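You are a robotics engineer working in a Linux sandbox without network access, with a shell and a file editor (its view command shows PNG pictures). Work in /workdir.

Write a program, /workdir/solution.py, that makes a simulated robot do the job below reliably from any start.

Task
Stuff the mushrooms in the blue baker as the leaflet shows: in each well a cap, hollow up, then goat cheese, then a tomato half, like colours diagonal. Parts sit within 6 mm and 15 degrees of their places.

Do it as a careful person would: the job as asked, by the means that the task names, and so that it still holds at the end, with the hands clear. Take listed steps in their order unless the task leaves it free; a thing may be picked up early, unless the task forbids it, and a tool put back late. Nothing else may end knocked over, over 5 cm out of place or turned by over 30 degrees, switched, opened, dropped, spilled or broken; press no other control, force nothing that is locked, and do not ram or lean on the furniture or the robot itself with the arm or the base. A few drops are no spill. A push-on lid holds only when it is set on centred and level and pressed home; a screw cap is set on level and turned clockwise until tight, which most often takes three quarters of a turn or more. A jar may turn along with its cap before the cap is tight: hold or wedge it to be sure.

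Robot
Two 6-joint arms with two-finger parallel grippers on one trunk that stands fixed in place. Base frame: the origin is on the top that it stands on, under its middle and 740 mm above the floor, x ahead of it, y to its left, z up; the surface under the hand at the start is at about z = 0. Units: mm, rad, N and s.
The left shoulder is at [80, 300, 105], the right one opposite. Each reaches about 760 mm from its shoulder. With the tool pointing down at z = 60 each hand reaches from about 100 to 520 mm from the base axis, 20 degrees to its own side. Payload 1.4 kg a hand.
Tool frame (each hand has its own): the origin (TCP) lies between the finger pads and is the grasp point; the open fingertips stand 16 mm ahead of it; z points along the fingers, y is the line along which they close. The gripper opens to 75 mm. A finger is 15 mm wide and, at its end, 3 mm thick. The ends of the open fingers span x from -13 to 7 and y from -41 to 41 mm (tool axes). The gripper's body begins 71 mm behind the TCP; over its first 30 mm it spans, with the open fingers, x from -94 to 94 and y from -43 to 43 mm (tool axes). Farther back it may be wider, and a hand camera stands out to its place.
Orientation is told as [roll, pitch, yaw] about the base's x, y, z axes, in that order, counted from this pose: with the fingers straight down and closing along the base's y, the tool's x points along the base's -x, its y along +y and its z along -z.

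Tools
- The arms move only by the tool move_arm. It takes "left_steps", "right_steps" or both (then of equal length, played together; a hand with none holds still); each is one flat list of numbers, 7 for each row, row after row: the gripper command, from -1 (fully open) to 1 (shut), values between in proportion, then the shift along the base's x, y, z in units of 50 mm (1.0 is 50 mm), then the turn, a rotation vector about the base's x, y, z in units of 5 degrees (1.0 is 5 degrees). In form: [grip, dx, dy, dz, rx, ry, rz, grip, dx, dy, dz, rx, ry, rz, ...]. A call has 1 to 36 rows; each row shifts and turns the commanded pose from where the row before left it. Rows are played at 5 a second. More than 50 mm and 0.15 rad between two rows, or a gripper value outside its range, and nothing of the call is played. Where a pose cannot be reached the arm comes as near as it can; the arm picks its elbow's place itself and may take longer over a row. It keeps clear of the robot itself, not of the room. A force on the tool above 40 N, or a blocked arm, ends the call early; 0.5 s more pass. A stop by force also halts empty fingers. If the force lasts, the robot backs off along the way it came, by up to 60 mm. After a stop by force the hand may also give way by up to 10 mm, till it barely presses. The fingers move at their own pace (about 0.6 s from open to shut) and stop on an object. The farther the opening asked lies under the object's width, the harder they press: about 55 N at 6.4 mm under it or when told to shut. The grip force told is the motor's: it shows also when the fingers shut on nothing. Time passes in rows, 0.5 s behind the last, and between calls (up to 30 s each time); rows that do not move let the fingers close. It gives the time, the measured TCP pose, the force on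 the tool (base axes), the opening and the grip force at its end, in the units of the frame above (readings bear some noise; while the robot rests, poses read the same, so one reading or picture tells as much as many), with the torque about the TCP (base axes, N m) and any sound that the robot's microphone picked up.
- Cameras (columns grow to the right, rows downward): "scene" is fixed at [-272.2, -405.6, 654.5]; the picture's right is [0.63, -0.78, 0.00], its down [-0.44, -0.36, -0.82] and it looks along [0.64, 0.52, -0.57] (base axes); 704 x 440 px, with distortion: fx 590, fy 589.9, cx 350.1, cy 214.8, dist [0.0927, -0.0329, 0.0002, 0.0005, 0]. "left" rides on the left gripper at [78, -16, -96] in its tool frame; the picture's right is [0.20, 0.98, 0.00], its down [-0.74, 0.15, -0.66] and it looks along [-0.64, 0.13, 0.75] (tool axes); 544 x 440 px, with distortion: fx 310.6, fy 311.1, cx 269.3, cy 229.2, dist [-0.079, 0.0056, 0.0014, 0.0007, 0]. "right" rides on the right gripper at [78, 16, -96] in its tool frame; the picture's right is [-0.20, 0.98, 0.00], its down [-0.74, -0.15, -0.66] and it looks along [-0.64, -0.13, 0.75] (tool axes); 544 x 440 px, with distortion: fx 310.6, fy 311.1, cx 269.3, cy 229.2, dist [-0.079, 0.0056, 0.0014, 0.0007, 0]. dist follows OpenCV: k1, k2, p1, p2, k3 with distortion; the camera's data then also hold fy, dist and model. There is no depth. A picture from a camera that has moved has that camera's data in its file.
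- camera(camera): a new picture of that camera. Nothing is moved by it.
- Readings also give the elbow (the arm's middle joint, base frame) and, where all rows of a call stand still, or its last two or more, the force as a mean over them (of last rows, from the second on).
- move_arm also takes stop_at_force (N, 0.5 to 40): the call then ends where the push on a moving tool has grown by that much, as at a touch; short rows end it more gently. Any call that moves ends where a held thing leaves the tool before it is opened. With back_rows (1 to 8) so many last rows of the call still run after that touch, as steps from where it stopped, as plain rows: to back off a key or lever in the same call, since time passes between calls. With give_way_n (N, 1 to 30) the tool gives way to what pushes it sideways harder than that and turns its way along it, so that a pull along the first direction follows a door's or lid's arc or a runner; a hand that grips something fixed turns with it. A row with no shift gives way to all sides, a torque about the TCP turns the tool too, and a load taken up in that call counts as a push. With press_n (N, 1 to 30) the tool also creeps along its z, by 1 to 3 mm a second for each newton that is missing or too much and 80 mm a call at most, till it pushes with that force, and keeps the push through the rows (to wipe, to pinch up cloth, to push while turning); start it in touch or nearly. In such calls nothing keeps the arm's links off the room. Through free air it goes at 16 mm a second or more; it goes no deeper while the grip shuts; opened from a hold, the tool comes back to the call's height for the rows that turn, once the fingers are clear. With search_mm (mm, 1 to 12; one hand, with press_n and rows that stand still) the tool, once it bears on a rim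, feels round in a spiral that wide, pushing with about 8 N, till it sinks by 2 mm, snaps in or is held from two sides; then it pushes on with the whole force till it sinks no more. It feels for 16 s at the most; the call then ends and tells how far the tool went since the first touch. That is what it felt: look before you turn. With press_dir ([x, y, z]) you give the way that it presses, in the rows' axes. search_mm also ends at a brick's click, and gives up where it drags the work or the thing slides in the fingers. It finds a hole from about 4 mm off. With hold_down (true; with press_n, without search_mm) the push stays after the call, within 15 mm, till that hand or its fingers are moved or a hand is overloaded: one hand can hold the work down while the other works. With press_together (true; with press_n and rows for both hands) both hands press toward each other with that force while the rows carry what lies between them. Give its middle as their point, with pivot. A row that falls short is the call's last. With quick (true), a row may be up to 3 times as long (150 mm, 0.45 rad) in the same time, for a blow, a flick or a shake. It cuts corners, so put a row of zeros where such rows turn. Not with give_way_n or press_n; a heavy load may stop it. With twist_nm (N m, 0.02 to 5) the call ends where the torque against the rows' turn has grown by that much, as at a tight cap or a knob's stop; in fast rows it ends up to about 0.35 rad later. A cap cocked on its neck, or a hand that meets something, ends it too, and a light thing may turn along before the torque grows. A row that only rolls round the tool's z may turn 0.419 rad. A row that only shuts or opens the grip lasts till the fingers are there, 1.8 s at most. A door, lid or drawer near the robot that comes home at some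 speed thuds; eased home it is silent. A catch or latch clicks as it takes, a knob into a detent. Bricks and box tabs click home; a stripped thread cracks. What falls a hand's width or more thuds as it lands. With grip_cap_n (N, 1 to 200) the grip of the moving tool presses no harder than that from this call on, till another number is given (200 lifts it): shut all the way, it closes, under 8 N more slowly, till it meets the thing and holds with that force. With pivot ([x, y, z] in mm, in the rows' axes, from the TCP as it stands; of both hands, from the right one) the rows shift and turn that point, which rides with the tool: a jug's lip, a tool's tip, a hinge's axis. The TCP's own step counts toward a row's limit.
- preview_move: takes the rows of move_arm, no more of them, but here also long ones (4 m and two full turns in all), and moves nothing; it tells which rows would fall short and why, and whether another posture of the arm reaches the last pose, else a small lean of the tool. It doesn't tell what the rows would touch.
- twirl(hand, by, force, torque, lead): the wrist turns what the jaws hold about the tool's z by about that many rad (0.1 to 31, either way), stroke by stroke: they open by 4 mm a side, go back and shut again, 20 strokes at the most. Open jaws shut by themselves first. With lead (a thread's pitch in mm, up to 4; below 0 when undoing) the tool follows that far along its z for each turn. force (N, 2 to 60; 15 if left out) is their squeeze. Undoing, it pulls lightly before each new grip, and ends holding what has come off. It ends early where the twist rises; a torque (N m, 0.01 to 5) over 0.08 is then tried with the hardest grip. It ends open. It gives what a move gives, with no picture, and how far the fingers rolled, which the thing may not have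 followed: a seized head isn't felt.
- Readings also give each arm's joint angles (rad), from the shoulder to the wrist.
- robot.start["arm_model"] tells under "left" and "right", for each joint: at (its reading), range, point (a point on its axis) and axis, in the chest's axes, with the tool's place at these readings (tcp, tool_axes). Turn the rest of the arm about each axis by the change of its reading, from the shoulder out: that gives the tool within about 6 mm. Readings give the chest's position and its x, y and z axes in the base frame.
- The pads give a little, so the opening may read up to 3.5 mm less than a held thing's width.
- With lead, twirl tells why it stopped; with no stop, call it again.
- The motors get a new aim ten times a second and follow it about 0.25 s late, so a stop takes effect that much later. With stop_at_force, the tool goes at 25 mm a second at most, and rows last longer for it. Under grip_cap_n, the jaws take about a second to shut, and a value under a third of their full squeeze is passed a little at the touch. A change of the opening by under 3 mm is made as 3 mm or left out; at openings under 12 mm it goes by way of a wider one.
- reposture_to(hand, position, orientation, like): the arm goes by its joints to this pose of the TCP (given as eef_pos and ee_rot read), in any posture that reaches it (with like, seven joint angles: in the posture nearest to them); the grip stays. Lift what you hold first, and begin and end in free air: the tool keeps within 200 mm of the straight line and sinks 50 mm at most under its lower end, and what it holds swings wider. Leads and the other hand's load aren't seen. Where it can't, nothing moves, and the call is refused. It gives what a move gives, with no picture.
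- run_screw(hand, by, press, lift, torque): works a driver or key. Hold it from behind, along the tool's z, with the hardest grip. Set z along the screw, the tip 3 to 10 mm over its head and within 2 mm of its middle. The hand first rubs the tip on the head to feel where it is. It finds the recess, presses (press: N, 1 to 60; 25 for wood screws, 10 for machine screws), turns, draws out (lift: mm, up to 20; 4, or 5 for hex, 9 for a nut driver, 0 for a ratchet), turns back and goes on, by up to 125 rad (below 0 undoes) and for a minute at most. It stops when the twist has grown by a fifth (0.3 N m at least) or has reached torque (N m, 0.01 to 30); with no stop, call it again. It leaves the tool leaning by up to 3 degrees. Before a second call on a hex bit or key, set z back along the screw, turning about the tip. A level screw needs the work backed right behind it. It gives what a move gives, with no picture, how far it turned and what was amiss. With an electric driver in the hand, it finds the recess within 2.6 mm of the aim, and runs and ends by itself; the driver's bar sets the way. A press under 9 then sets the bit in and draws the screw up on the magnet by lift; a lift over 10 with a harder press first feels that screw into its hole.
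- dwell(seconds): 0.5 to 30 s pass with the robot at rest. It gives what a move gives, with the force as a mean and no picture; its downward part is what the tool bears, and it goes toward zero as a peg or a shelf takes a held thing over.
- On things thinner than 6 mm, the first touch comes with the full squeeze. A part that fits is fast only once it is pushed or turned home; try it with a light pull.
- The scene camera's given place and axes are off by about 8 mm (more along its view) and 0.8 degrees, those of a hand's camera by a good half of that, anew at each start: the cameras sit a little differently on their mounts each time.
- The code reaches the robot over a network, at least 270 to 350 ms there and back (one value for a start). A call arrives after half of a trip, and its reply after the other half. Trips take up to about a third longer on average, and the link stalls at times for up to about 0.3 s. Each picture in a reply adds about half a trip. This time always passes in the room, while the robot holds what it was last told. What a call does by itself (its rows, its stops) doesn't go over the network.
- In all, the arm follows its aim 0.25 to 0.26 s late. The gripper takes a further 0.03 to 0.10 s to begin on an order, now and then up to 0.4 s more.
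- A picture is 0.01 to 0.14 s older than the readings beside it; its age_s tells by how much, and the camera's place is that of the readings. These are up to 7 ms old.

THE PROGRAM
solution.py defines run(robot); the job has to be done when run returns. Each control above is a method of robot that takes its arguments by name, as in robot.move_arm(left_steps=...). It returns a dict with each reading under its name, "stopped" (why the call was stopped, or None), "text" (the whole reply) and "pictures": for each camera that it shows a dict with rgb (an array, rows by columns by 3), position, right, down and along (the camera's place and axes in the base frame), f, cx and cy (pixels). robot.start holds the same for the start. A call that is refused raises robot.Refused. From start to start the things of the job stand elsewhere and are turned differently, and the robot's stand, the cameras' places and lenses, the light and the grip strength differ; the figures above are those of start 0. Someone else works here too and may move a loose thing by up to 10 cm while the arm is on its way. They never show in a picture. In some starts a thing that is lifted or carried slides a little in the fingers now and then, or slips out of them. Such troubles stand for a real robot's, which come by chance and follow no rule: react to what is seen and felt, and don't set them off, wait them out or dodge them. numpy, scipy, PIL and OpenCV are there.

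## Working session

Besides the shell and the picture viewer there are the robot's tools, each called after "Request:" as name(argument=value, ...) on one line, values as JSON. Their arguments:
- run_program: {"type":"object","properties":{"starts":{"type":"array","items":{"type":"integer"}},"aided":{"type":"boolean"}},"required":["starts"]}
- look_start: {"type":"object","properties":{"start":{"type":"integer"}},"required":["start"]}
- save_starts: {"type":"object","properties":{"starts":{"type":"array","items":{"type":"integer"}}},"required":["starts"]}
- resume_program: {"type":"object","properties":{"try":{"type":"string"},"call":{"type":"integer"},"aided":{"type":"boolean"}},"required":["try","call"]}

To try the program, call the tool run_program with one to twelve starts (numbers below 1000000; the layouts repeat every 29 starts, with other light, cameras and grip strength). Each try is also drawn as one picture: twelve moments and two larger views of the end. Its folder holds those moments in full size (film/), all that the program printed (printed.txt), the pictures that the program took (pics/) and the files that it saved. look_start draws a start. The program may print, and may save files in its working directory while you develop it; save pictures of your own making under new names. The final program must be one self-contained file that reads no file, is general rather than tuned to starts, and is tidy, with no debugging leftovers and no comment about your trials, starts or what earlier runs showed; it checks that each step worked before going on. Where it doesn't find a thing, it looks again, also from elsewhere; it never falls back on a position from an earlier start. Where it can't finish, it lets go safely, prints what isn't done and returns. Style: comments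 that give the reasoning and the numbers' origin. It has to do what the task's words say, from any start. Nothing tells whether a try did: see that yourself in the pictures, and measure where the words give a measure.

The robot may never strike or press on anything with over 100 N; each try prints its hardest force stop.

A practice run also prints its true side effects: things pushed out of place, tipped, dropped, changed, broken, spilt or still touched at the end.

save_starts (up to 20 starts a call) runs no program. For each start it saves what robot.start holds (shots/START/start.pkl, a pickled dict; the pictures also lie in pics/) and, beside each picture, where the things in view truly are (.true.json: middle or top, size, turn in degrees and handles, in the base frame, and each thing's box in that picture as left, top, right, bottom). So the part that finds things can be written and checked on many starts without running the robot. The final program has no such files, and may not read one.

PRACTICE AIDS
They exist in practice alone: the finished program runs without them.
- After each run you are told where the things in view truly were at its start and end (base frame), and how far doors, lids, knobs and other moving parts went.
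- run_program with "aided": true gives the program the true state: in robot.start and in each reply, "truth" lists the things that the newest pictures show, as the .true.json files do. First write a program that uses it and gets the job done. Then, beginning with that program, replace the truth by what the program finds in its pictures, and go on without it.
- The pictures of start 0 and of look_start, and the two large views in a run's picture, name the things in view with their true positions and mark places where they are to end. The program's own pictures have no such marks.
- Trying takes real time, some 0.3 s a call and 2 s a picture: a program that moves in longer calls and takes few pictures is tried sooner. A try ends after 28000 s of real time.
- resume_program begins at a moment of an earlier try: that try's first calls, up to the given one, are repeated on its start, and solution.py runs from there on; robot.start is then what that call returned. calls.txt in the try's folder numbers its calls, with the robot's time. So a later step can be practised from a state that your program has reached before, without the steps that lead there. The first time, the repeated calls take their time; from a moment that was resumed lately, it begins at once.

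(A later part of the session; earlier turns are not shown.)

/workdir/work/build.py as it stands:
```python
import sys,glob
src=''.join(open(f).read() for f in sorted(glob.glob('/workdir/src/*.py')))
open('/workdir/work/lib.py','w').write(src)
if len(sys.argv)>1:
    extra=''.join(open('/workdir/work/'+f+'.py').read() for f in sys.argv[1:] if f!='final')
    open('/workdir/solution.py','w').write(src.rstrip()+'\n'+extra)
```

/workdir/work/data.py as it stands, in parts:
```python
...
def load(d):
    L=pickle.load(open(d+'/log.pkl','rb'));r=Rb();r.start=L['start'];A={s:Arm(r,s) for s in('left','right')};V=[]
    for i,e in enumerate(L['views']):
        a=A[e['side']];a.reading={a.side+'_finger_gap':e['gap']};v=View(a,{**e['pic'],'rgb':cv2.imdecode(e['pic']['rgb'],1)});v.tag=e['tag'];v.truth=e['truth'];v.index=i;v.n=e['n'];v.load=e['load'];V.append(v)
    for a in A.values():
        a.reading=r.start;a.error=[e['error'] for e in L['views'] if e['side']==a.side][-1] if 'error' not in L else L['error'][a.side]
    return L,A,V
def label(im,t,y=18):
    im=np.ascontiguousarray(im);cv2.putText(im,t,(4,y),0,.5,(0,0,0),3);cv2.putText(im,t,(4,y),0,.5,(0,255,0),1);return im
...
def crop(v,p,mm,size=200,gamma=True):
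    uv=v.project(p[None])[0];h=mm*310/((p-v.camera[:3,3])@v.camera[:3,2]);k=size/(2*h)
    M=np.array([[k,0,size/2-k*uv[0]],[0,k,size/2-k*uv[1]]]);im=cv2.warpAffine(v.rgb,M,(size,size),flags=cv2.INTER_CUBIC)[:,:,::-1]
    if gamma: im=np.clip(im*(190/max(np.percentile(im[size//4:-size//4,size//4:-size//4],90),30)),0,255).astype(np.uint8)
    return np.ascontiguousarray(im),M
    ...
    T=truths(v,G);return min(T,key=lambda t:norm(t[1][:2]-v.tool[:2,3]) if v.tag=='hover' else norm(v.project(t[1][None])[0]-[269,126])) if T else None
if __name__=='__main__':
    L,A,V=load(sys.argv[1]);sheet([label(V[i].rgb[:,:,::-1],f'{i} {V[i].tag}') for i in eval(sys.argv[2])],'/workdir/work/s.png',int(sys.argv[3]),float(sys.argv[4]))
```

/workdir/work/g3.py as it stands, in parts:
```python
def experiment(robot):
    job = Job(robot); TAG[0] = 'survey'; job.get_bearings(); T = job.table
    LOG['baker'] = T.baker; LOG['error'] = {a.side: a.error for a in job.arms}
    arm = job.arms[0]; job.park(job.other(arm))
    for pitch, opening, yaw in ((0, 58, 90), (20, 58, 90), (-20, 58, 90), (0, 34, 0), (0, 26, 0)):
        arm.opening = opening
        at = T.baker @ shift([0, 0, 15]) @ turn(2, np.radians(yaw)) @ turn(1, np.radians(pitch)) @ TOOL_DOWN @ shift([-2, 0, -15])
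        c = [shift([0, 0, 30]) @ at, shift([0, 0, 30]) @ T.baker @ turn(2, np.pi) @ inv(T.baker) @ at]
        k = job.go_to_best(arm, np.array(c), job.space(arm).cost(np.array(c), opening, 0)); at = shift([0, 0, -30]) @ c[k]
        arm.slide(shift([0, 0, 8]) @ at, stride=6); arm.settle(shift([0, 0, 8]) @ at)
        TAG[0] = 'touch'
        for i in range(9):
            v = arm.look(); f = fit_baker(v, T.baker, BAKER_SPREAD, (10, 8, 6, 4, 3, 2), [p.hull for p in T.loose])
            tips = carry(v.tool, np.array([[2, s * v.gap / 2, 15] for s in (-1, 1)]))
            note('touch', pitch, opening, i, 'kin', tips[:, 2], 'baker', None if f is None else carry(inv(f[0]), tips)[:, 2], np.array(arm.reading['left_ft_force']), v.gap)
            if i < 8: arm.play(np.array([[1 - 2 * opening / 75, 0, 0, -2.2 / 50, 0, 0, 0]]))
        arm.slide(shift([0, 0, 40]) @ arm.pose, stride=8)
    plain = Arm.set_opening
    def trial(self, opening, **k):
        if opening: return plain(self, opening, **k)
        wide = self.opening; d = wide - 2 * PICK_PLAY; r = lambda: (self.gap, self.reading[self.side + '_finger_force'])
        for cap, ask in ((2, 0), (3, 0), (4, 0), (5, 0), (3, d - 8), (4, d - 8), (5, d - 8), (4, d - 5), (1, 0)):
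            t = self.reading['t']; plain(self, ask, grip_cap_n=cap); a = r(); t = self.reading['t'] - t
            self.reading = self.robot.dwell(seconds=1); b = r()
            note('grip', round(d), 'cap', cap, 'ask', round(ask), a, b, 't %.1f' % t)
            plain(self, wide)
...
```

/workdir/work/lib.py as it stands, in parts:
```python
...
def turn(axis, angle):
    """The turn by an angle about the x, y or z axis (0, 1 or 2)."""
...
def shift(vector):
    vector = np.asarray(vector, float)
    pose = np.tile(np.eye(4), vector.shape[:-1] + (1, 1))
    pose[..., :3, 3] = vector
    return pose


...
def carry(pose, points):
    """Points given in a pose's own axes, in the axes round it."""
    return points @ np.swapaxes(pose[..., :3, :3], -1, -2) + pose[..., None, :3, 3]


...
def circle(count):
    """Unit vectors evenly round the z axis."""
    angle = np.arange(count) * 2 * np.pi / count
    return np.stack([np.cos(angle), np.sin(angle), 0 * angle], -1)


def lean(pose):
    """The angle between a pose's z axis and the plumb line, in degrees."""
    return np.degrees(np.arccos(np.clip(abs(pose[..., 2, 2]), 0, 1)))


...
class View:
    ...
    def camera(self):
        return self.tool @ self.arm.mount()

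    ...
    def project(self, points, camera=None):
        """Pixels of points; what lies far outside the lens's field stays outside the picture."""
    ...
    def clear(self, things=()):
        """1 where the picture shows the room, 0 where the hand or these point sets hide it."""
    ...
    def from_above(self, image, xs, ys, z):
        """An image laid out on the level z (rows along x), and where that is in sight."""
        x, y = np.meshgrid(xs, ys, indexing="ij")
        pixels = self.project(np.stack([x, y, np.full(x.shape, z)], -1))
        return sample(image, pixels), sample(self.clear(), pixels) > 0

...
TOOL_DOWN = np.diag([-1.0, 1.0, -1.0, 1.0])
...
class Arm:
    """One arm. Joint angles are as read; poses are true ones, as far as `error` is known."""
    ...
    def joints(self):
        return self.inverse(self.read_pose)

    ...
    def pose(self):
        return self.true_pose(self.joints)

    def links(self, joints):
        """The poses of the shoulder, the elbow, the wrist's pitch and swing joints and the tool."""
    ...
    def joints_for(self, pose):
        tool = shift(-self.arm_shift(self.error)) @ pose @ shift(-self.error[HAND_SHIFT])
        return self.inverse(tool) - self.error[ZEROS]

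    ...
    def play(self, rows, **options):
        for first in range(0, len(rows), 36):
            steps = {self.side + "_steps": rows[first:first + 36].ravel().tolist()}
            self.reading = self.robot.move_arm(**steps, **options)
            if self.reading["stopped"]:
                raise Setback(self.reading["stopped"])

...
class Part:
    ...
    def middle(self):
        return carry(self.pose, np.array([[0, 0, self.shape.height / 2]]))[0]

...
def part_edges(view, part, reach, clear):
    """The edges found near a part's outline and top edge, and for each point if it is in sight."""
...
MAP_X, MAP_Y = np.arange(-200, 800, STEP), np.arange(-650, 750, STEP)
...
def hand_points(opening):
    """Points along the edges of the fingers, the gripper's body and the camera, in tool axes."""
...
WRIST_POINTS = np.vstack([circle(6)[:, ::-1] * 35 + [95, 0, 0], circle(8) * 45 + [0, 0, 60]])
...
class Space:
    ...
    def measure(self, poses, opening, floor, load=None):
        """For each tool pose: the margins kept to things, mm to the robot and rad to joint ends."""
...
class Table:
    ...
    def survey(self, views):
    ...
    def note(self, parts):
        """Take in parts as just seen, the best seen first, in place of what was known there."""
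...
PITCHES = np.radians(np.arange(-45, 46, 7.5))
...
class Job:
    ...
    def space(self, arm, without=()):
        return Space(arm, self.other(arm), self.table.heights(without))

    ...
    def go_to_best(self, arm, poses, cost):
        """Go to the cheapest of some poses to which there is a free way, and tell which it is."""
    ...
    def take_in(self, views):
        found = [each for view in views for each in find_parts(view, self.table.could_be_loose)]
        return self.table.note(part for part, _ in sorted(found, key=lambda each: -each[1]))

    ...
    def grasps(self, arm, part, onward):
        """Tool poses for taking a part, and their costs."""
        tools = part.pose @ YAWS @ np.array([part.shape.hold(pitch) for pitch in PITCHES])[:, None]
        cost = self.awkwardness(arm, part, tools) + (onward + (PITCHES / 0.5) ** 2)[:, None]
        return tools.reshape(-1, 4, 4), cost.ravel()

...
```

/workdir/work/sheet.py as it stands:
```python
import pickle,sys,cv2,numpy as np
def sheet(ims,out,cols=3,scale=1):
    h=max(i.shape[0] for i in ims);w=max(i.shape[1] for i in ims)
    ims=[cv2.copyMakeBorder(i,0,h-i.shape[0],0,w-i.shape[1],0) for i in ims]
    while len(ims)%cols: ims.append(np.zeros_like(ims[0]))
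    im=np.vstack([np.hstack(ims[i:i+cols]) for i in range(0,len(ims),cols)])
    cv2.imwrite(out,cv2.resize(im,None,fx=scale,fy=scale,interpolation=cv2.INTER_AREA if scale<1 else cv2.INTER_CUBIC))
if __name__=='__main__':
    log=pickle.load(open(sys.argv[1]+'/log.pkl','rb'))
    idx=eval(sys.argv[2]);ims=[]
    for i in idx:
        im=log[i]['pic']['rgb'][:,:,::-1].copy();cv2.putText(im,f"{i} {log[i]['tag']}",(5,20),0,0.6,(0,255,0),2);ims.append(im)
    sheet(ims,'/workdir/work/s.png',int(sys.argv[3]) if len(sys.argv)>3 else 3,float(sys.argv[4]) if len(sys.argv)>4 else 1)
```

```bash
cd /workdir/work && cat > a3.py <<'EOF'
from data import *
L,A,V=load(sys.argv[1]);ims=[]
for i in eval(sys.argv[2]):
    v=V[i];e=L['views'][i]
    for kind,g,p in e.get('fits',[])[:1]:
        P=Part(kind,g if p is None else p);im,M=crop(v,P.middle,P.shape.radius*1.5,480)
        to=lambda q:np.int32((q@M[:,:2].T+M[:,2])*16)
        ed,sight=part_edges(v,P,2,v.clear())
        for a,b in zip(to(v.project(carry(P.pose,ed.points))),to(ed.pixels)):
            cv2.circle(im,tuple(a),24,(0,255,0),-1,16,4);cv2.circle(im,tuple(b),20,(0,0,255),-1,16,4)
        ims.append(label(im,f'{i} {v.tag} {kind} gap {v.gap} {"FAIL" if p is None else ""}'))
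sheet(ims,'/workdir/work/s.png',int(sys.argv[3]) if len(sys.argv)>3 else 3,float(sys.argv[4]) if len(sys.argv)>4 else 1)
EOF
python3 a3.py ../runs/011_start14 "[23,25,26,30,32,41]"
```

```text
(no output)
```

View /workdir/work/s.png

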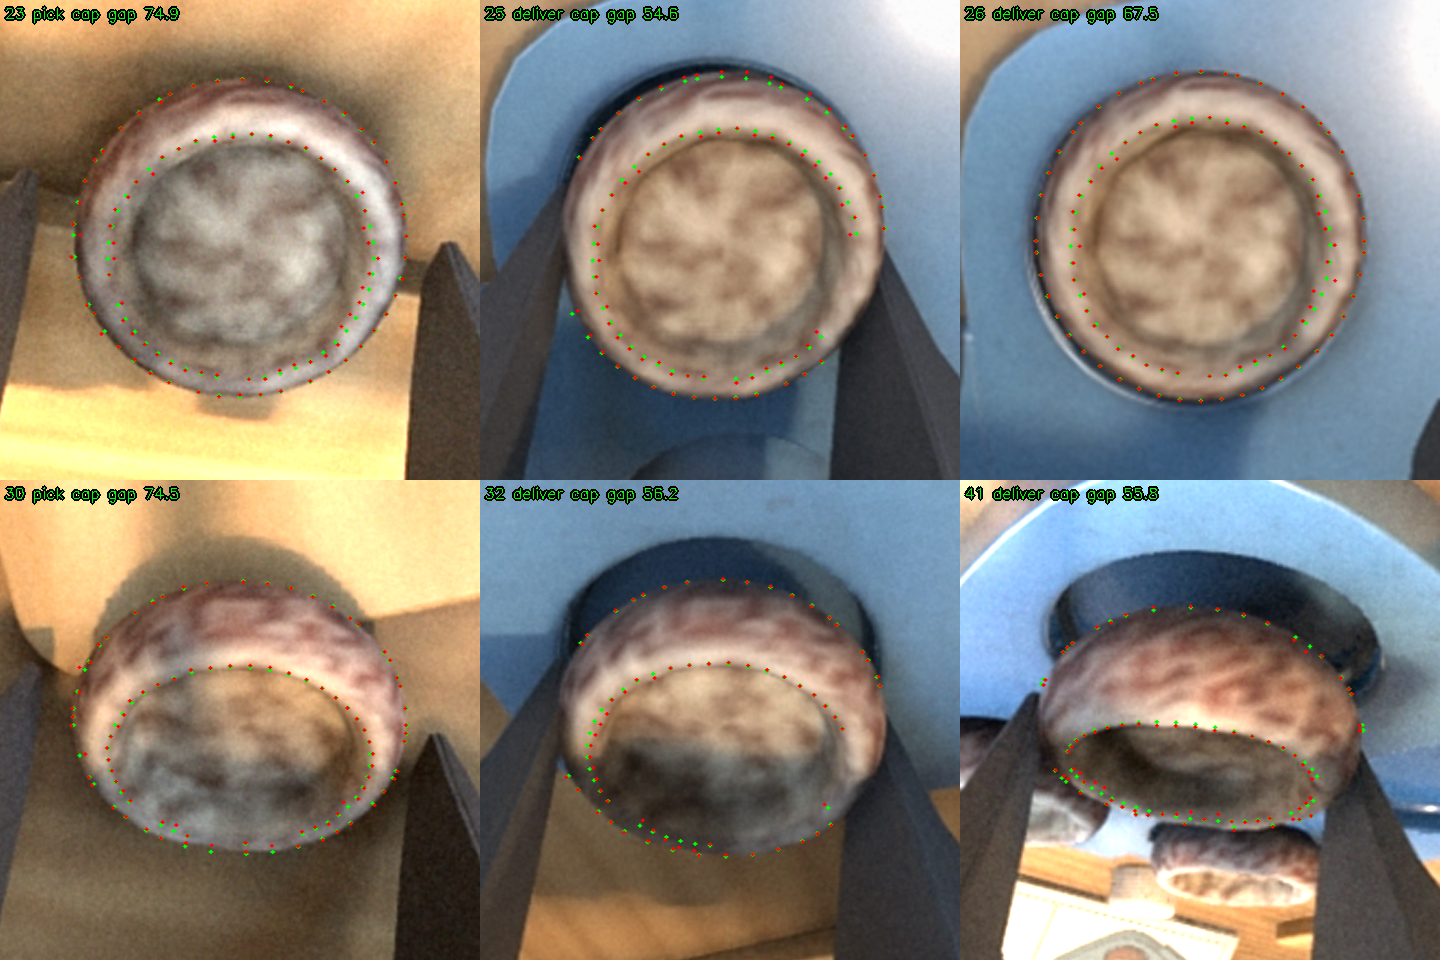

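```bash
cd /workdir/work && cat >> data.py <<'EOF'
def replay(d,n=None):
    """A job with the table as surveyed in a logged run, and the arms as after call n."""
    from fake import F
    L,A,V=load(d);r=F(0);r.start=L['start'];j=Job(r);j.arms=[A['left'],A['right']]
    last=[o for m,name,k,o in L['calls'] if 'left_eef_pos' in o and (n is None or m<=n)][-1];r.r=last
    for a in j.arms: a.robot=r;a.reading=last
    S=[v for v in V if v.tag=='survey'];j.table.baker=L['baker'];j.table.survey(S);j.take_in(S)
    return L,V,j
EOF
python3 - <<'EOF'
import re
s=open('/workdir/work/data.py').read()
i=s.index("if __name__=='__main__':");k=s.index('def replay')
s=s[:i]+s[k:]+s[i:k]
open('/workdir/work/data.py','w').write(s)
EOF
cat > a4.py <<'EOF'
from data import *
L,V,j=replay('../runs/012_start3');arm=j.arms[0];T=j.table
at = T.baker @ shift([0, 0, 15]) @ turn(2, np.radians(90)) @ turn(1, np.radians(20)) @ TOOL_DOWN @ shift([-2, 0, -15])
c = np.array([shift([0, 0, 30]) @ at, shift([0, 0, 30]) @ T.baker @ turn(2, np.pi) @ inv(T.baker) @ at])
np.set_printoptions(precision=2)
print(j.space(arm).measure(c,58,0),arm.joints_for(c),arm.joints)
L,V,j=replay('../runs/011_start14');arm=j.arms[0];T=j.table
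print('wall',MAP_Y[(T.furniture[200]>500)][0])
p=[p for p in T.loose if abs(p.middle[0]-301)<9 and p.kind=='cap'][0];print(p.middle,lean(p.pose),p.pose[:3,2])
tools,c=j.grasps(arm,p,0);sp=j.space(arm,[p.pose])
for name,t in (('at',shift([0,0,1.5])@tools),('back',tools@shift([0,0,-50])),('up',shift([0,0,26])@tools)):
    k,r,s=sp.measure(t,73,-10);print(name);print(np.where(s>.03,k,-1).reshape(len(PITCHES),-1))
EOF
python3 a4.py
```

```text
(array([0, 5]), array([  0.  , 111.51]), array([-0.02,  0.02])) [[-0.48  0.11  2.08  0.78 -0.28  2.  ]
 [-0.91  0.76  1.16  1.51  0.23 -0.7 ]] [-0.82  0.47  1.51  1.16  0.03 -0.82]
wall 652.5
[300.97 585.52  14.46] 28.34459359328979 [-0.1   0.46  0.88]
at
[[ 0  0  0  0  0  0  0  0  0  0 -1 -1 -1 -1 -1 -1 -1 -1 -1 -1 -1 -1 -1  0]
 [ 0  0  0  0  0  0  0  0  0  0 -1 -1 -1 -1 -1 -1 -1 -1 -1 -1 -1 -1 -1  0]
 [ 0  0  0  0  0  0  0  0  0  0 -1 -1 -1 -1 -1 -1 -1 -1 -1 -1 -1 -1 -1  0]
 [ 0  0  0  0  0  0  0  0  0  0 -1 -1 -1 -1 -1 -1 -1 -1 -1 -1 -1 -1 -1  0]
 [ 0  0  0  0  0  0  0  0  0  0 -1 -1 -1 -1 -1 -1 -1 -1 -1 -1 -1 -1 -1 -1]
 [-1  0  0  0  0  0  0  0  0  0 -1 -1 -1 -1 -1 -1 -1 -1 -1 -1 -1 -1 -1 -1]
 [-1 -1 -1 -1 -1 -1 -1 -1 -1 -1 -1  0  0 -1 -1 -1 -1 -1 -1 -1 -1 -1 -1 -1]
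 [-1 -1 -1 -1 -1 -1 -1 -1 -1 -1 -1  0  0 -1 -1 -1 -1 -1 -1 -1 -1  0 -1 -1]
 [-1 -1 -1 -1 -1 -1 -1 -1 -1 -1 -1  0  0 -1 -1 -1 -1 -1 -1 -1  0  0 -1 -1]
 [-1 -1 -1 -1 -1 -1 -1 -1 -1 -1 -1  0  0 -1 -1 -1 -1 -1 -1 -1  0  0 -1 -1]
 [-1 -1 -1 -1 -1 -1 -1 -1 -1 -1 -1  0  0 -1 -1 -1 -1 -1 -1 -1  0  0 -1 -1]
 [-1 -1 -1 -1 -1 -1 -1 -1 -1 -1 -1  0  0 -1 -1 -1 -1 -1 -1 -1  0  0 -1 -1]
 [-1 -1 -1 -1 -1 -1 -1 -1 -1 -1 -1  0  0 -1 -1 -1 -1 -1 -1 -1  0  0 -1 -1]]
back
[[ 0  0  0  0  0  0  0  0  0 -1 -1 -1 -1 -1 -1 -1 -1 -1 -1 -1 -1 -1 -1 -1]
 [ 0  0  0  0  0  0  0  0  0 -1 -1 -1 -1 -1 -1 -1 -1 -1 -1 -1 -1 -1 -1 -1]
 [ 0  0  0  0  0  0  0  0  0 -1 -1 -1 -1 -1 -1 -1 -1 -1 -1 -1 -1 -1 -1 -1]
 [-1  0  0  0  0  0  0  0  0 -1 -1 -1 -1 -1 -1 -1 -1 -1 -1 -1 -1 -1 -1 -1]
 [-1 -1  0  0  0  0  0 -1 -1 -1 -1 -1 -1 -1 -1 -1 -1 -1 -1 -1 -1 -1 -1 -1]
 [-1 -1 -1 -1 -1 -1 -1 -1 -1 -1 -1 -1 -1 -1 -1 -1 -1 -1 -1 -1 -1 -1 -1 -1]
 [-1 -1 -1 -1 -1 -1 -1 -1 -1 -1 -1 -1 -1 -1 -1 -1 -1 -1 -1 -1 -1 -1 -1 -1]
 [-1 -1 -1 -1 -1 -1 -1 -1 -1 -1 -1 -1 -1 -1 -1 -1 -1 -1 -1 -1 -1 -1 -1 -1]
 [-1 -1 -1 -1 -1 -1 -1 -1 -1 -1 -1 -1 -1 -1 -1 -1 -1 -1 -1 -1 -1 -1 -1 -1]
 [-1 -1 -1 -1 -1 -1 -1 -1 -1 -1 -1 -1  0 -1 -1 -1 -1 -1 -1 -1  0 -1 -1 -1]
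 [-1 -1 -1 -1 -1 -1 -1 -1 -1 -1 -1 -1  0  0 -1 -1 -1 -1 -1 -1  0 -1 -1 -1]
 [-1 -1 -1 -1 -1 -1 -1 -1 -1 -1 -1 -1  0  0 -1 -1 -1 -1 -1 -1  0  0 -1 -1]
 [-1 -1 -1 -1 -1 -1 -1 -1 -1 -1 -1 -1  0  0 -1 -1 -1 -1 -1 -1  2  0 -1 -1]]
up
[[ 0  0  0  0  0  0  0  0  0  0 -1 -1 -1 -1 -1 -1 -1 -1 -1 -1 -1 -1 -1 -1]
 [ 0  0  0  0  0  0  0  0  0  0 -1 -1 -1 -1 -1 -1 -1 -1 -1 -1 -1 -1 -1 -1]
 [ 0  0  0  0  0  0  0  0  0  0 -1 -1 -1 -1 -1 -1 -1 -1 -1 -1 -1 -1 -1 -1]
 [ 0  0  0  0  0  0  0  0  0  0 -1 -1 -1 -1 -1 -1 -1 -1 -1 -1 -1 -1 -1 -1]
 [-1  0  0  0  0  0  0  0  0 -1 -1 -1 -1 -1 -1 -1 -1 -1 -1 -1 -1 -1 -1 -1]
 [-1 -1 -1 -1 -1 -1 -1 -1 -1 -1 -1 -1 -1 -1 -1 -1 -1 -1 -1 -1 -1 -1 -1 -1]
 [-1 -1 -1 -1 -1 -1 -1 -1 -1 -1 -1 -1 -1 -1 -1 -1 -1 -1 -1 -1 -1 -1 -1 -1]
 [-1 -1 -1 -1 -1 -1 -1 -1 -1 -1 -1 -1  0 -1 -1 -1 -1 -1 -1 -1 -1 -1 -1 -1]
 [-1 -1 -1 -1 -1 -1 -1 -1 -1 -1 -1  0  0 -1 -1 -1 -1 -1 -1 -1  0  0 -1 -1]
 [-1 -1 -1 -1 -1 -1 -1 -1 -1 -1 -1  0  0 -1 -1 -1 -1 -1 -1 -1  0  0 -1 -1]
 [-1 -1 -1 -1 -1 -1 -1 -1 -1 -1 -1  0  0 -1 -1 -1 -1 -1 -1 -1  0  0 -1 -1]
 [-1 -1 -1 -1 -1 -1 -1 -1 -1 -1 -1  0  0 -1 -1 -1 -1 -1 -1 -1  0  0 -1 -1]
 [-1 -1 -1 -1 -1 -1 -1 -1 -1 -1 -1  0  0 -1 -1 -1 -1 -1 -1 -1  0  0 -1 -1]]
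```

```bash
cd /workdir/work && cat > a4.py <<'EOF'
from data import *
for n in (107,109,113,114,115,116,126,127,128,129):
    L,V,j=replay('../runs/011_start14',n) if n==107 else (L,V,j)
    arm=j.arms[0];arm.reading=[o for m,name,k,o in L['calls'] if 'left_eef_pos' in o and m<=n][-1]
    h=hand_points(arm.gap);P=carry(arm.pose,h);i=P[:,1].argmax();k=P[:,2].argmin();w=carry(arm.links(arm.joints)[3],WRIST_POINTS)
    print(n,arm.gap,'max y',P[i],h[i],'wrist',w[:,1].max(),'min z',P[k],h[k],arm.joints.round(2).tolist())
v=V[34]
# edge and wall seen from above
xs,ys=np.arange(200,560,1.),np.arange(520,720,1.)
ims=[]
for i in (34,37,35,28):
    im,seen=V[i].from_above(V[i].rgb,xs,ys,0);im=np.clip(im*1.6,0,255).astype(np.uint8)[:,:,::-1].copy()
    for y in (600,620,640,660): im[::6,int(y-520)]=(0,255,0)
    ims.append(label(im,str(i)+str(V[i].camera[:3,3].round())))
sheet(ims,'s.png',4,1.9)
EOF
python3 a4.py
```

```text
107 72.2 max y [460.5 644.3 149.9] [-94.   64.1 -75. ] wrist 610.7454632377235 min z [470.3 555.4   4.2] [  8.  -38.6  16. ] [0.5, 0.92, 0.89, 1.21, 0.42, 0.37]
109 71.8 max y [459.5 644.5 149.5] [-94.   63.9 -75. ] wrist 611.5714826399833 min z [470.4 555.1   4.5] [  8.  -38.4  16. ] [0.51, 0.91, 0.9, 1.2, 0.41, 0.37]
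113 71.8 max y [458.4 645.5 151.4] [-94.   63.9 -75. ] wrist 613.2827440212287 min z [468.3 554.    7.6] [  8.  -38.4  16. ] [0.51, 0.92, 0.88, 1.23, 0.4, 0.37]
114 71.8 max y [458.3 645.5 151.6] [-94.   63.9 -75. ] wrist 613.227928633635 min z [468.4 554.6   7.5] [  8.  -38.4  16. ] [0.51, 0.92, 0.88, 1.23, 0.41, 0.37]
115 53.8 max y [464.2 644.6 150.8] [-94.   54.9 -75. ] wrist 616.9366148962604 min z [462.9 565.4  11.1] [  8.  -29.4  16. ] [0.52, 0.92, 0.88, 1.21, 0.42, 0.38]
116 53.4 max y [464.5 644.6 158.7] [-94.   54.7 -75. ] wrist 617.2003219714312 min z [461.6 565.1  19.5] [  8.  -29.2  16. ] [0.52, 0.92, 0.84, 1.25, 0.42, 0.37]
126 73.7 max y [434.7 633.7 153.8] [-94.   64.8 -75. ] wrist 608.5504838912142 min z [485.4 561.6   6.2] [  8.  -39.4  16. ] [0.5, 0.92, 0.88, 1.23, 0.46, 0.68]
127 73.7 max y [434.7 633.7 153.8] [-94.   64.8 -75. ] wrist 608.5504838912142 min z [485.4 561.6   6.2] [  8.  -39.4  16. ] [0.5, 0.92, 0.88, 1.23, 0.46, 0.68]
128 73.7 max y [434.7 633.4 155. ] [-94.   64.8 -75. ] wrist 608.1200885777167 min z [484.7 561.2   7.3] [  8.  -39.4  16. ] [0.5, 0.92, 0.88, 1.24, 0.46, 0.68]
129 55.8 max y [443.2 632.3 154.8] [-94.   55.9 -75. ] wrist 609.547205037382 min z [476.6 564.7  11.8] [  8.  -30.4  16. ] [0.5, 0.92, 0.86, 1.25, 0.46, 0.68]
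```

View /workdir/work/s.png

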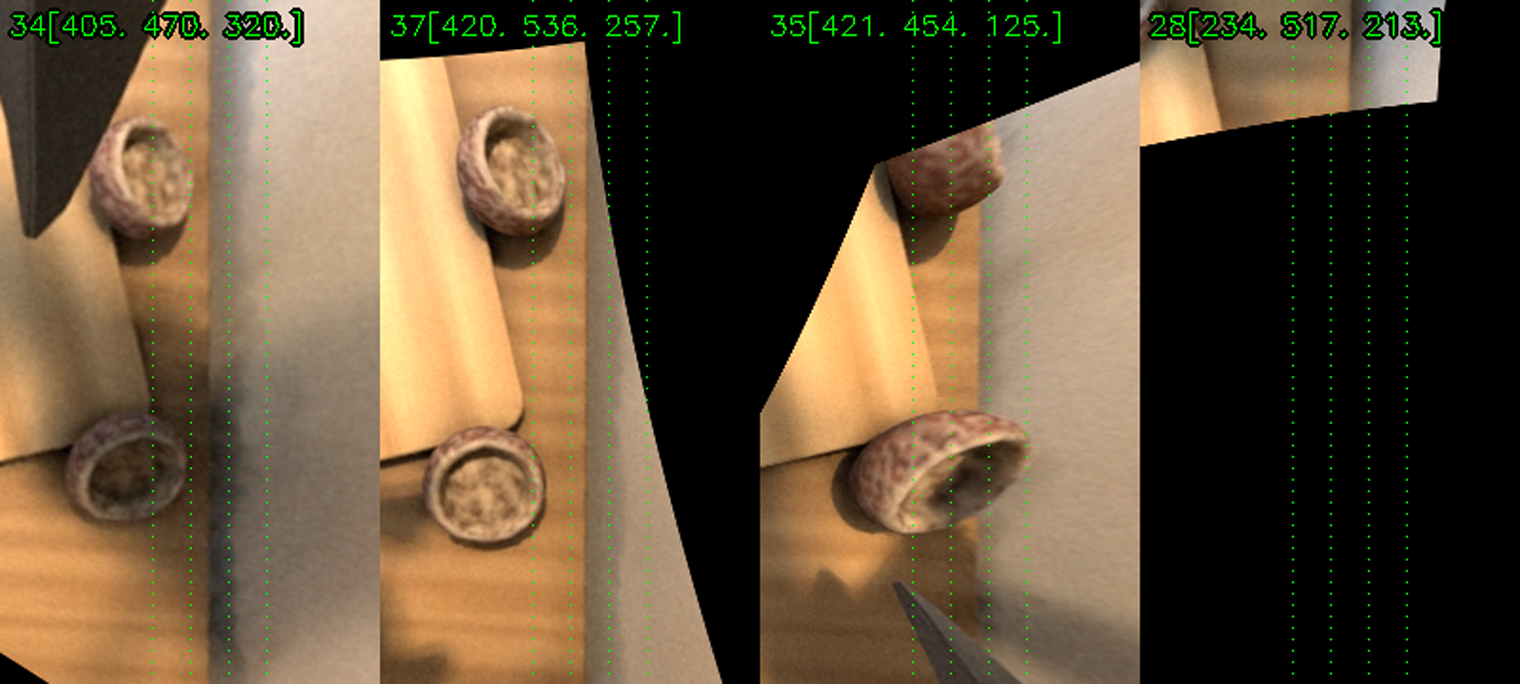

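```bash
cd /workdir && sed -i 's/^FINGERTIP = 15.0 .*/FINGERTIP = 17.0        # the tool'"'"'s z of the fingers'"'"' ends: 16 mm, and 1 mm for how the camera is placed/' src/50_parts.py && python3 - <<'EOF'
s=open('/workdir/work/g3.py').read()
a=s.index("    for pitch, opening, yaw in");b=s.index("    plain = Arm.set_opening")
s=s[:a]+'''    wall = MAP_Y[T.furniture[200] > 500][0]; note('wall', wall, 'edge', wall - 32.5)
    for roll, yaw, opening in ((45, 90, 30), (0, 0, 73), (0, 0, 35), (0, 45, 73), (0, 90, 73), (0, 135, 73), (0, -45, 73), (-20, 45, 73), (20, 45, 73), (20, 90, 73), (-20, 0, 73)):
        arm.opening = opening
        R = turn(0, np.radians(roll)) @ turn(2, np.radians(yaw)) @ TOOL_DOWN; h = hand_points(opening)
        at = shift([280, wall - 45 - carry(R, h)[:, 1].max(), 75]) @ R
        try: job.go_to_best(arm, [at], [0])
        except Setback: note('wall', roll, yaw, 'no way'); continue
        ys = []
        for i in range(22):
            arm.play(np.array([[1 - 2 * opening / 75, 0, 3 / 50, 0, 0, 0, 0]]))
            P = carry(arm.pose, hand_points(arm.gap)); ys.append(P[:, 1].max())
            if len(ys) > 5 and ys[-1] - ys[-4] < 2.2: break
        w = carry(arm.links(arm.joints)[3], WRIST_POINTS)[:, 1].max()
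        note('wall', roll, yaw, opening, np.array(ys[-6:]) - wall + 32.5, h[P[:, 1].argmax()], 'wrist %.0f' % (w - wall + 32.5), np.array(arm.reading['left_ft_force']))
        arm.play(np.array([[1 - 2 * opening / 75, 0, -45 / 50, 0, 0, 0, 0]]))
'''+s[b:]
open('/workdir/work/g3.py','w').write(s)
EOF
python3 work/build.py devlog g2 g3
```

```text
(no output)
```

Request:
run_program(starts=[3,26], aided=true)

```text
start 3: the program ran to its end; ended at 575 s after 393 calls; force stops 0; side effects: tomato half broken; picture: runs/013_start3/film.png
truly, at the start (base frame, mm): blue mushroom baker middle [325.0, 69.0, 8.0], turned -90.0 degrees; mushroom cap middle [341.0, 428.0, 12.0], turned -125.0 degrees; goat cheese round middle [348.0, -131.0, 17.0], turned -109.0 degrees; red tomato half middle [124.0, 83.0, 11.0], turned -14.0 degrees; mushroom cap middle [451.0, 395.0, 12.0], turned -58.0 degrees; goat cheese round middle [477.0, -264.0, 10.0], turned 102.0 degrees; yellow tomato half middle [205.0, -118.0, 18.0], turned -78.0 degrees; mushroom cap middle [178.0, 230.0, 12.0], turned 6.0 degrees; goat cheese round middle [386.0, -203.0, 10.0], turned 5.0 degrees; yellow tomato half middle [146.0, 12.0, 11.0], turned 161.0 degrees; mushroom cap middle [328.0, 232.0, 24.0], turned 90.0 degrees; goat cheese round middle [146.0, -157.0, 10.0], turned 26.0 degrees; red tomato half middle [266.0, -159.0, 18.0], turned 126.0 degrees; red probe lead middle [377.0, -309.0, 2.0]; small maple board middle [333.0, 281.0, 6.0], turned -89.0 degrees; yellow probe lead middle [377.0, -389.0, 2.0]
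truly, at the end (base frame, mm): blue mushroom baker middle [325.0, 69.0, 8.0], turned -90.0 degrees; mushroom cap middle [264.0, 417.0, 12.0], turned -123.0 degrees; goat cheese round middle [348.0, -131.0, 17.0], turned -109.0 degrees; red tomato half middle [368.0, 112.0, 52.0], turned 77.0 degrees; goat cheese round middle [477.0, -264.0, 10.0], turned 102.0 degrees; yellow tomato half middle [205.0, -118.0, 18.0], turned -78.0 degrees; mushroom cap middle [178.0, 230.0, 12.0], turned 6.0 degrees; goat cheese round middle [386.0, -203.0, 10.0], turned 5.0 degrees; yellow tomato half middle [146.0, 12.0, 11.0], turned 161.0 degrees; mushroom cap middle [369.0, 110.0, 18.0], turned 76.0 degrees; goat cheese round middle [370.0, 112.0, 31.0], turned 116.0 degrees; red tomato half middle [266.0, -159.0, 18.0], turned 126.0 degrees; yellow plug middle [231.0, -370.0, 6.0], turned 90.0 degrees; red probe middle [247.0, -330.0, 6.0], turned 90.0 degrees; yellow probe middle [247.0, -410.0, 6.0], turned 90.0 degrees; red plug middle [231.0, -290.0, 6.0], turned 90.0 degrees
cpu 14 views 42

start 26: the program ran to its end; ended at 76 s after 44 calls; force stops 0; side effects: none; picture: runs/013_start26/film.png
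truly, at the start (base frame, mm): blue mushroom baker middle [361.0, 80.0, 8.0], turned -87.0 degrees; mushroom cap middle [458.0, 353.0, 12.0], turned 57.0 degrees; goat cheese round middle [299.0, -140.0, 17.0], turned -27.0 degrees; red tomato half middle [319.0, -206.0, 11.0], turned 152.0 degrees; mushroom cap middle [173.0, 331.0, 12.0], turned 133.0 degrees; goat cheese round middle [229.0, -120.0, 17.0], turned 87.0 degrees; yellow tomato half middle [57.0, -97.0, 11.0], turned -91.0 degrees; mushroom cap middle [283.0, 373.0, 24.0], turned 76.0 degrees; goat cheese round middle [248.0, -228.0, 10.0], turned 8.0 degrees; yellow tomato half middle [168.0, 103.0, 11.0], turned 173.0 degrees; mushroom cap middle [159.0, 201.0, 12.0], turned -86.0 degrees; goat cheese round middle [473.0, -181.0, 17.0], turned -160.0 degrees; red tomato half middle [379.0, -114.0, 18.0], turned 128.0 degrees; red probe lead middle [377.0, -309.0, 2.0]; small maple board middle [318.0, 295.0, 6.0], turned -91.0 degrees; yellow probe lead middle [377.0, -389.0, 2.0]
truly, at the end (base frame, mm): blue mushroom baker middle [305.0, 88.0, 8.0], turned -88.0 degrees; mushroom cap middle [458.0, 353.0, 12.0], turned 57.0 degrees; goat cheese round middle [299.0, -140.0, 17.0], turned -27.0 degrees; mushroom cap middle [173.0, 331.0, 12.0], turned 133.0 degrees; goat cheese round middle [229.0, -120.0, 17.0], turned 87.0 degrees; yellow tomato half middle [57.0, -97.0, 11.0], turned -91.0 degrees; mushroom cap middle [283.0, 373.0, 24.0], turned 76.0 degrees; goat cheese round middle [248.0, -228.0, 10.0], turned 8.0 degrees; yellow tomato half middle [168.0, 103.0, 11.0], turned 173.0 degrees; mushroom cap middle [159.0, 201.0, 12.0], turned -86.0 degrees; goat cheese round middle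 [473.0, -181.0, 17.0], turned -160.0 degrees; red tomato half middle [379.0, -114.0, 18.0], turned 128.0 degrees; small maple board middle [318.0, 295.0, 6.0], turned -91.0 degrees; slate board middle [335.0, -113.0, 4.0], turned -90.0 degrees; leaflet middle [599.0, 80.0, 133.0], turned -90.0 degrees; red probe lead middle [377.0, -309.0, 2.0]
Traceback (most recent call last):
  File "solution.py", line 1474, in run
    try: body(_Robot(robot))
         ~~~~^^^^^^^^^^^^^^^
  File "solution.py", line 1506, in experiment
    job = Job(robot); TAG[0] = 'survey'; job.get_bearings(); T = job.table
                                         ~~~~~~~~~~~~~~~~^^
  File "solution.py", line 1490, in g
    out = f(self, *a, **k)
  File "solution.py", line 1134, in get_bearings
    raise Setback("the views of the baker don't agree")
<run_path>.Setback: the views of the baker don't agree

cpu 4 views 21
```

```bash
cd /workdir && cat runs/013_start3/notes.txt | grep -v LOOSE | cut -c1-200; cd work; python3 a2.py ../runs/013_start3; python3 - <<'EOF'
import pickle
L=pickle.load(open('/workdir/runs/013_start26/log.pkl','rb'))
for i,v in enumerate(L['views']):
    print(i,v['side'],[t['centre'][:2] for t in v['truth'] if 'baker' in t['name']],[ (o['t'],o[v['side']+'_eef_pos']) for n,name,k,o in L['calls'] if n==v['n']-1 and 't' in o])
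EOF
```

```text
wall 507.5 edge 475.0
wall 45 90 30 [10.3 12.8 14.5 14.7 15.  15.6] [-94.  15. -72.] wrist -32 [ -3.  -18.1   2.4]
wall 0 0 73 [18.3 21.2 24.4 24.8 25.2 25.8] [ 10.   64.5 -82. ] wrist 24 [-1.5 -5.1  0.1]
wall 0 0 35 [-1.3  2.1  4.7  5.2  5.9  5.9] [ 10.   45.5 -82. ] wrist 23 [-2.1 -5.5  0. ]
wall 0 45 73 [26.4 30.4 31.7 32.  32.7 32.6] [-94.   64.5 -75. ] wrist 16 [-1.5 -5.8  1.3]
wall 0 90 73 [ 3.8  6.7  9.7 10.7 11.2 11.6] [-94.   64.5 -75. ] wrist 23 [-1.9 -5.4 -0.1]
wall 0 135 73 [24.6 27.2 30.6 31.7 32.2 32.4] [-94.  -64.5 -75. ] wrist 22 [-0.4 -7.1  2.7]
wall 0 -45 73 [38.2 41.5 44.6 46.3 46.4 47.3] [  92.   28. -110.] wrist -7 [ 1.4 -5.7  2.5]
wall -20 45 73 [0.6 3.4 5.8 5.6 5.9 5.9] [-94.   64.5 -75. ] wrist 24 [-0.9 -5.4 -0.4]
wall 20 45 73 [17.8 21.3 23.5 24.2 25.  25.2] [-94.   64.5 -75. ] wrist -28 [-2.4 -9.3  2.3]
wall 20 90 73 [15.3 18.5 22.1 22.6 22.8 23.1] [-94.   36.5 -72. ] wrist 8 [-3.4 -7.9  0.7]
wall -20 0 73 [-8.3 -7.7 -7.6 -7.3 -6.8 -6.2] [ 10.   64.5 -82. ] wrist 25 [-2.4 -7.8  0.2]
PICK 220 left cap [325.  232.1  18.3] lean 2
  fit v22 cap (array([ 0.2, -1.9, -0.9]), 'lean', 1, 'z', 9.6) gap 72.7
  fit v23 cap (array([0.9, 1.1, 1.1]), 'lean', 1, 'z', 10.7) gap 72.7
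grip 59 cap 2 ask 0 (57.1, 1.2) (57.1, 1.3) t 2.1
grip 59 cap 3 ask 0 (54.5, 7.0) (54.5, 6.5) t 2.0
grip 59 cap 4 ask 0 (56.2, 2.8) (56.2, 2.5) t 2.2
grip 59 cap 5 ask 0 (55.2, 4.1) (55.2, 4.0) t 2.2
grip 59 cap 3 ask 51 (55.2, 4.3) (55.2, 4.4) t 2.0
grip 59 cap 4 ask 51 (55.2, 4.2) (55.2, 3.6) t 2.1
grip 59 cap 5 ask 51 (55.4, 3.7) (55.4, 4.1) t 2.4
grip 59 cap 4 ask 54 (55.4, 4.0) (55.4, 3.6) t 2.3
grip 59 cap 1 ask 0 (55.9, 2.8) (55.9, 3.1) t 2.1
gap 54.5 6.8
gap 54.5 6.5
DELIVER 260 left
gap 54.5 7.3
  fit v24 cap (array([ 0.3, -1.6, -1.8]), 'lean', 1, 'z', 43.8) gap 54.5
gap 54.5 6.7
  fit v25 cap (array([-0.1, -0.7, -0.3]), 'lean', 2, 'z', 15.8) gap 54.5
  fit v26 cap (array([-0.3,  3.1, -5.1]), 'lean', 2, 'z', 7.6) gap 67.4
ACCEPT 283 True 0 (array([0.7, 2.1, 7.3]), 1)
PICK 283 left cheese [ 139.9 -155.6   14.4] lean 3
  fit v28 cheese (array([-0.8, -1.4, -1.8]), 'lean', 3, 'z', 5.7) gap 48.0
  fit v29 cheese (array([-0.3, -1.1, -0.6]), 'lean', 4, 'z', 5.2) gap 48.0
  fit v30 cheese None gap 48.0
grip 34 cap 2 ask 0 (31.2, 4.6) (31.4, 5.9) t 2.3
grip 34 cap 3 ask 0 (31.4, 6.6) (31.4, 6.8) t 2.8
grip 34 cap 4 ask 0 (31.4, 7.0) (31.4, 6.8) t 2.8
grip 34 cap 5 ask 0 (31.4, 7.1) (31.4, 6.8) t 2.9
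grip 34 cap 3 ask 26 (31.4, 6.9) (31.4, 7.0) t 2.9
grip 34 cap 4 ask 26 (31.4, 6.3) (31.4, 6.5) t 2.9
grip 34 cap 5 ask 26 (31.4, 6.9) (31.4, 6.9) t 2.8
grip 34 cap 4 ask 29 (31.4, 6.8) (31.4, 6.3) t 2.7
grip 34 cap 1 ask 0 (31.7, 6.2) (31.7, 6.0) t 2.7
gap 31.2 21.7
gap 31.4 6.6
DELIVER 324 left
gap 31.2 5.9
  fit v31 cheese (array([-2.1,  0.6, -1.6]), 'lean', 3, 'z', 46.6) gap 31.2
gap 31.2 5.6
  fit v32 cheese (array([-0.5, -0. ,  0.4]), 'lean', 3, 'z', 34.3) gap 31.2
  fit v33 cheese (array([ 1.8,  0. , -1.2]), 'lean', 4, 'z', 22.3) gap 42.2
ACCEPT 339 True 0 (array([ 2.6,  1.6, 21.3]), 0)
PICK 339 left red [118.7  86.5   8.9] lean 1
  fit v35 red (array([ 2.8, -1.2,  0.4]), 'lean', 2, 'z', -1.0) gap 38.9
  fit v36 red (array([ 1. , -0.4,  0.2]), 'lean', 1, 'z', -0.7) gap 38.9
grip 26 cap 2 ask 0 (24.5, 12.5) (22.8, 6.4) t 1.8
grip 26 cap 3 ask 0 (22.3, 13.0) (22.3, 6.1) t 2.2
grip 26 cap 4 ask 0 (22.3, 6.3) (22.3, 5.9) t 2.2
grip 26 cap 5 ask 0 (22.3, 5.5) (22.3, 5.6) t 2.3
grip 26 cap 3 ask 18 (22.3, 5.6) (22.3, 5.9) t 2.4
grip 26 cap 4 ask 18 (22.3, 5.6) (22.3, 5.5) t 2.3
grip 26 cap 5 ask 18 (23.0, 3.4) (23.0, 3.0) t 2.2
grip 26 cap 4 ask 21 (22.3, 6.9) (22.3, 6.0) t 2.3
grip 26 cap 1 ask 0 (22.3, 6.0) (22.3, 5.6) t 3.3
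gap 23.0 2.9
gap 23.0 3.0
DELIVER 378 left
gap 23.0 3.0
  fit v37 red (array([-0.4,  1.3, -0.3]), 'lean', 7, 'z', 70.1) gap 23.0
gap 23.0 2.6
  fit v38 red (array([-0.1,  0.2, -0.3]), 'lean', 1, 'z', 65.9) gap 23.0
gap 23.0 2.8
  fit v39 red (array([-0.1, -0.1,  0.4]), 'lean', 2, 'z', 49.5) gap 23.0
  fit v40 red (array([-0.9,  1.6, -5.8]), 'lean', 9, 'z', 35.8) gap 34.1
ACCEPT 391 False 0 
setback the red sits askew
24 deliver cap held rel err [-0.4  0.9 -2.8] along sight 1.9 lean 1/1 true rel [40. 43. 58.] baker fit [-1.1 -3.2  0.3] lean 0.7 152 [325.0, 69.0] -90.0 slant 35
25 deliver cap held rel err [-0.2  0.7 -4.5] along sight 3.3 lean 2/1 true rel [41. 43. 30.] baker fit [ 0.1 -3.1  1.2] lean 1.2 128 [325.0, 69.0] -90.0 slant 36
26 deliver cap free rel err [-0.4  3.3  1.5] along sight -2.7 lean 2/0 true rel [43. 41. 18.] baker fit [-1.1 -2.5  0. ] lean 0.8 159 [325.0, 69.0] -90.0 slant 25
31 deliver cheese held rel err [-3.7  0.8  2.2] along sight -4.3 lean 3/1 true rel [39. 39. 54.] baker fit [3.2 0.6 0.7] lean 0.4 141 [325.0, 69.0] -90.0 slant 48
32 deliver cheese held rel err [-3.5  0.1  2.9] along sight -4.5 lean 3/1 true rel [45. 44. 41.] baker fit [ 2.5 -0.1  0.9] lean 0.5 125 [325.0, 69.0] -90.0 slant 47
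33 deliver cheese free rel err [-1.  -0.3  1. ] along sight -1.4 lean 4/0 true rel [45. 44. 31.] baker fit [ 1.7 -0.7  0.6] lean 0.4 130 [325.0, 69.0] -90.0 slant 38
37 deliver red held rel err [ 0.3  0.7 -1.4] along sight 1.6 lean 7/0 true rel [37. 38. 82.] baker fit [1.1 2.3 0.5] lean 0.5 120 [325.0, 69.0] -90.0 slant 36
38 deliver red held rel err [-0.1  0.7 -0.7] along sight 1.0 lean 1/7 true rel [42. 38. 77.] baker fit [-0.4  2.1  0.8] lean 0.7 121 [325.0, 69.0] -90.0 slant 33
39 deliver red held rel err [-0.   0.2 -0.9] along sight 0.9 lean 2/7 true rel [42. 42. 61.] baker fit [0.4 2.3 0.7] lean 0.7 113 [325.0, 69.0] -90.0 slant 33
40 deliver red free rel err [ 0.5  1.8 -6.1] along sight 6.3 lean 9/0 true rel [43. 43. 52.] baker fit [-0.6  2.6  1. ] lean 0.7 124 [325.0, 69.0] -90.0 slant 23
0 left [[361.0, 80.0]] [(4.3, [383.1, 413.0, 199.4])]
1 left [[361.0, 80.0]] [(6.5, [223.2, 432.1, 184.9])]
2 left [[361.0, 80.0]] [(8.2, [248.2, 383.7, 184.7])]
3 left [[361.0, 80.0]] [(10.3, [265.9, 294.5, 183.7])]
4 left [[361.0, 80.0]] [(15.9, [183.0, -20.2, 200.9])]
5 left [[361.0, 80.0]] [(17.9, [280.1, 38.6, 198.0])]
6 left [[361.0, 80.0]] [(19.9, [341.6, 106.1, 201.7])]
7 left [[361.0, 80.0]] [(22.0, [251.6, 216.0, 186.9])]
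8 left [[317.0, 86.0]] [(25.0, [340.3, 105.3, 99.6])]
9 left [[305.0, 88.0]] [(32.4, [327.1, 40.4, 97.9])]
10 left [[305.0, 88.0]] [(34.7, [296.9, 97.6, 135.7])]
11 left [[305.0, 88.0]] [(37.4, [372.0, 65.5, 111.8])]
12 right [[305.0, 88.0]] [(46.1, [243.1, -202.9, 185.3])]
13 right [[305.0, 88.0]] [(48.2, [354.4, -131.0, 198.3])]
14 right [[305.0, 88.0]] [(51.0, [182.2, 21.2, 201.6])]
15 right [[305.0, 88.0]] [(56.6, [377.8, -179.4, 200.0])]
16 right [[305.0, 88.0]] [(58.7, [402.9, -329.2, 201.0])]
17 right [[305.0, 88.0]] [(63.3, [323.9, 74.1, 92.7])]
18 right [[305.0, 88.0]] [(65.3, [301.3, 32.7, 126.1])]
19 right [[305.0, 88.0]] [(72.8, [363.9, -3.7, 132.8])]
20 right [[305.0, 88.0]] [(75.1, [382.1, 47.4, 100.6])]
```

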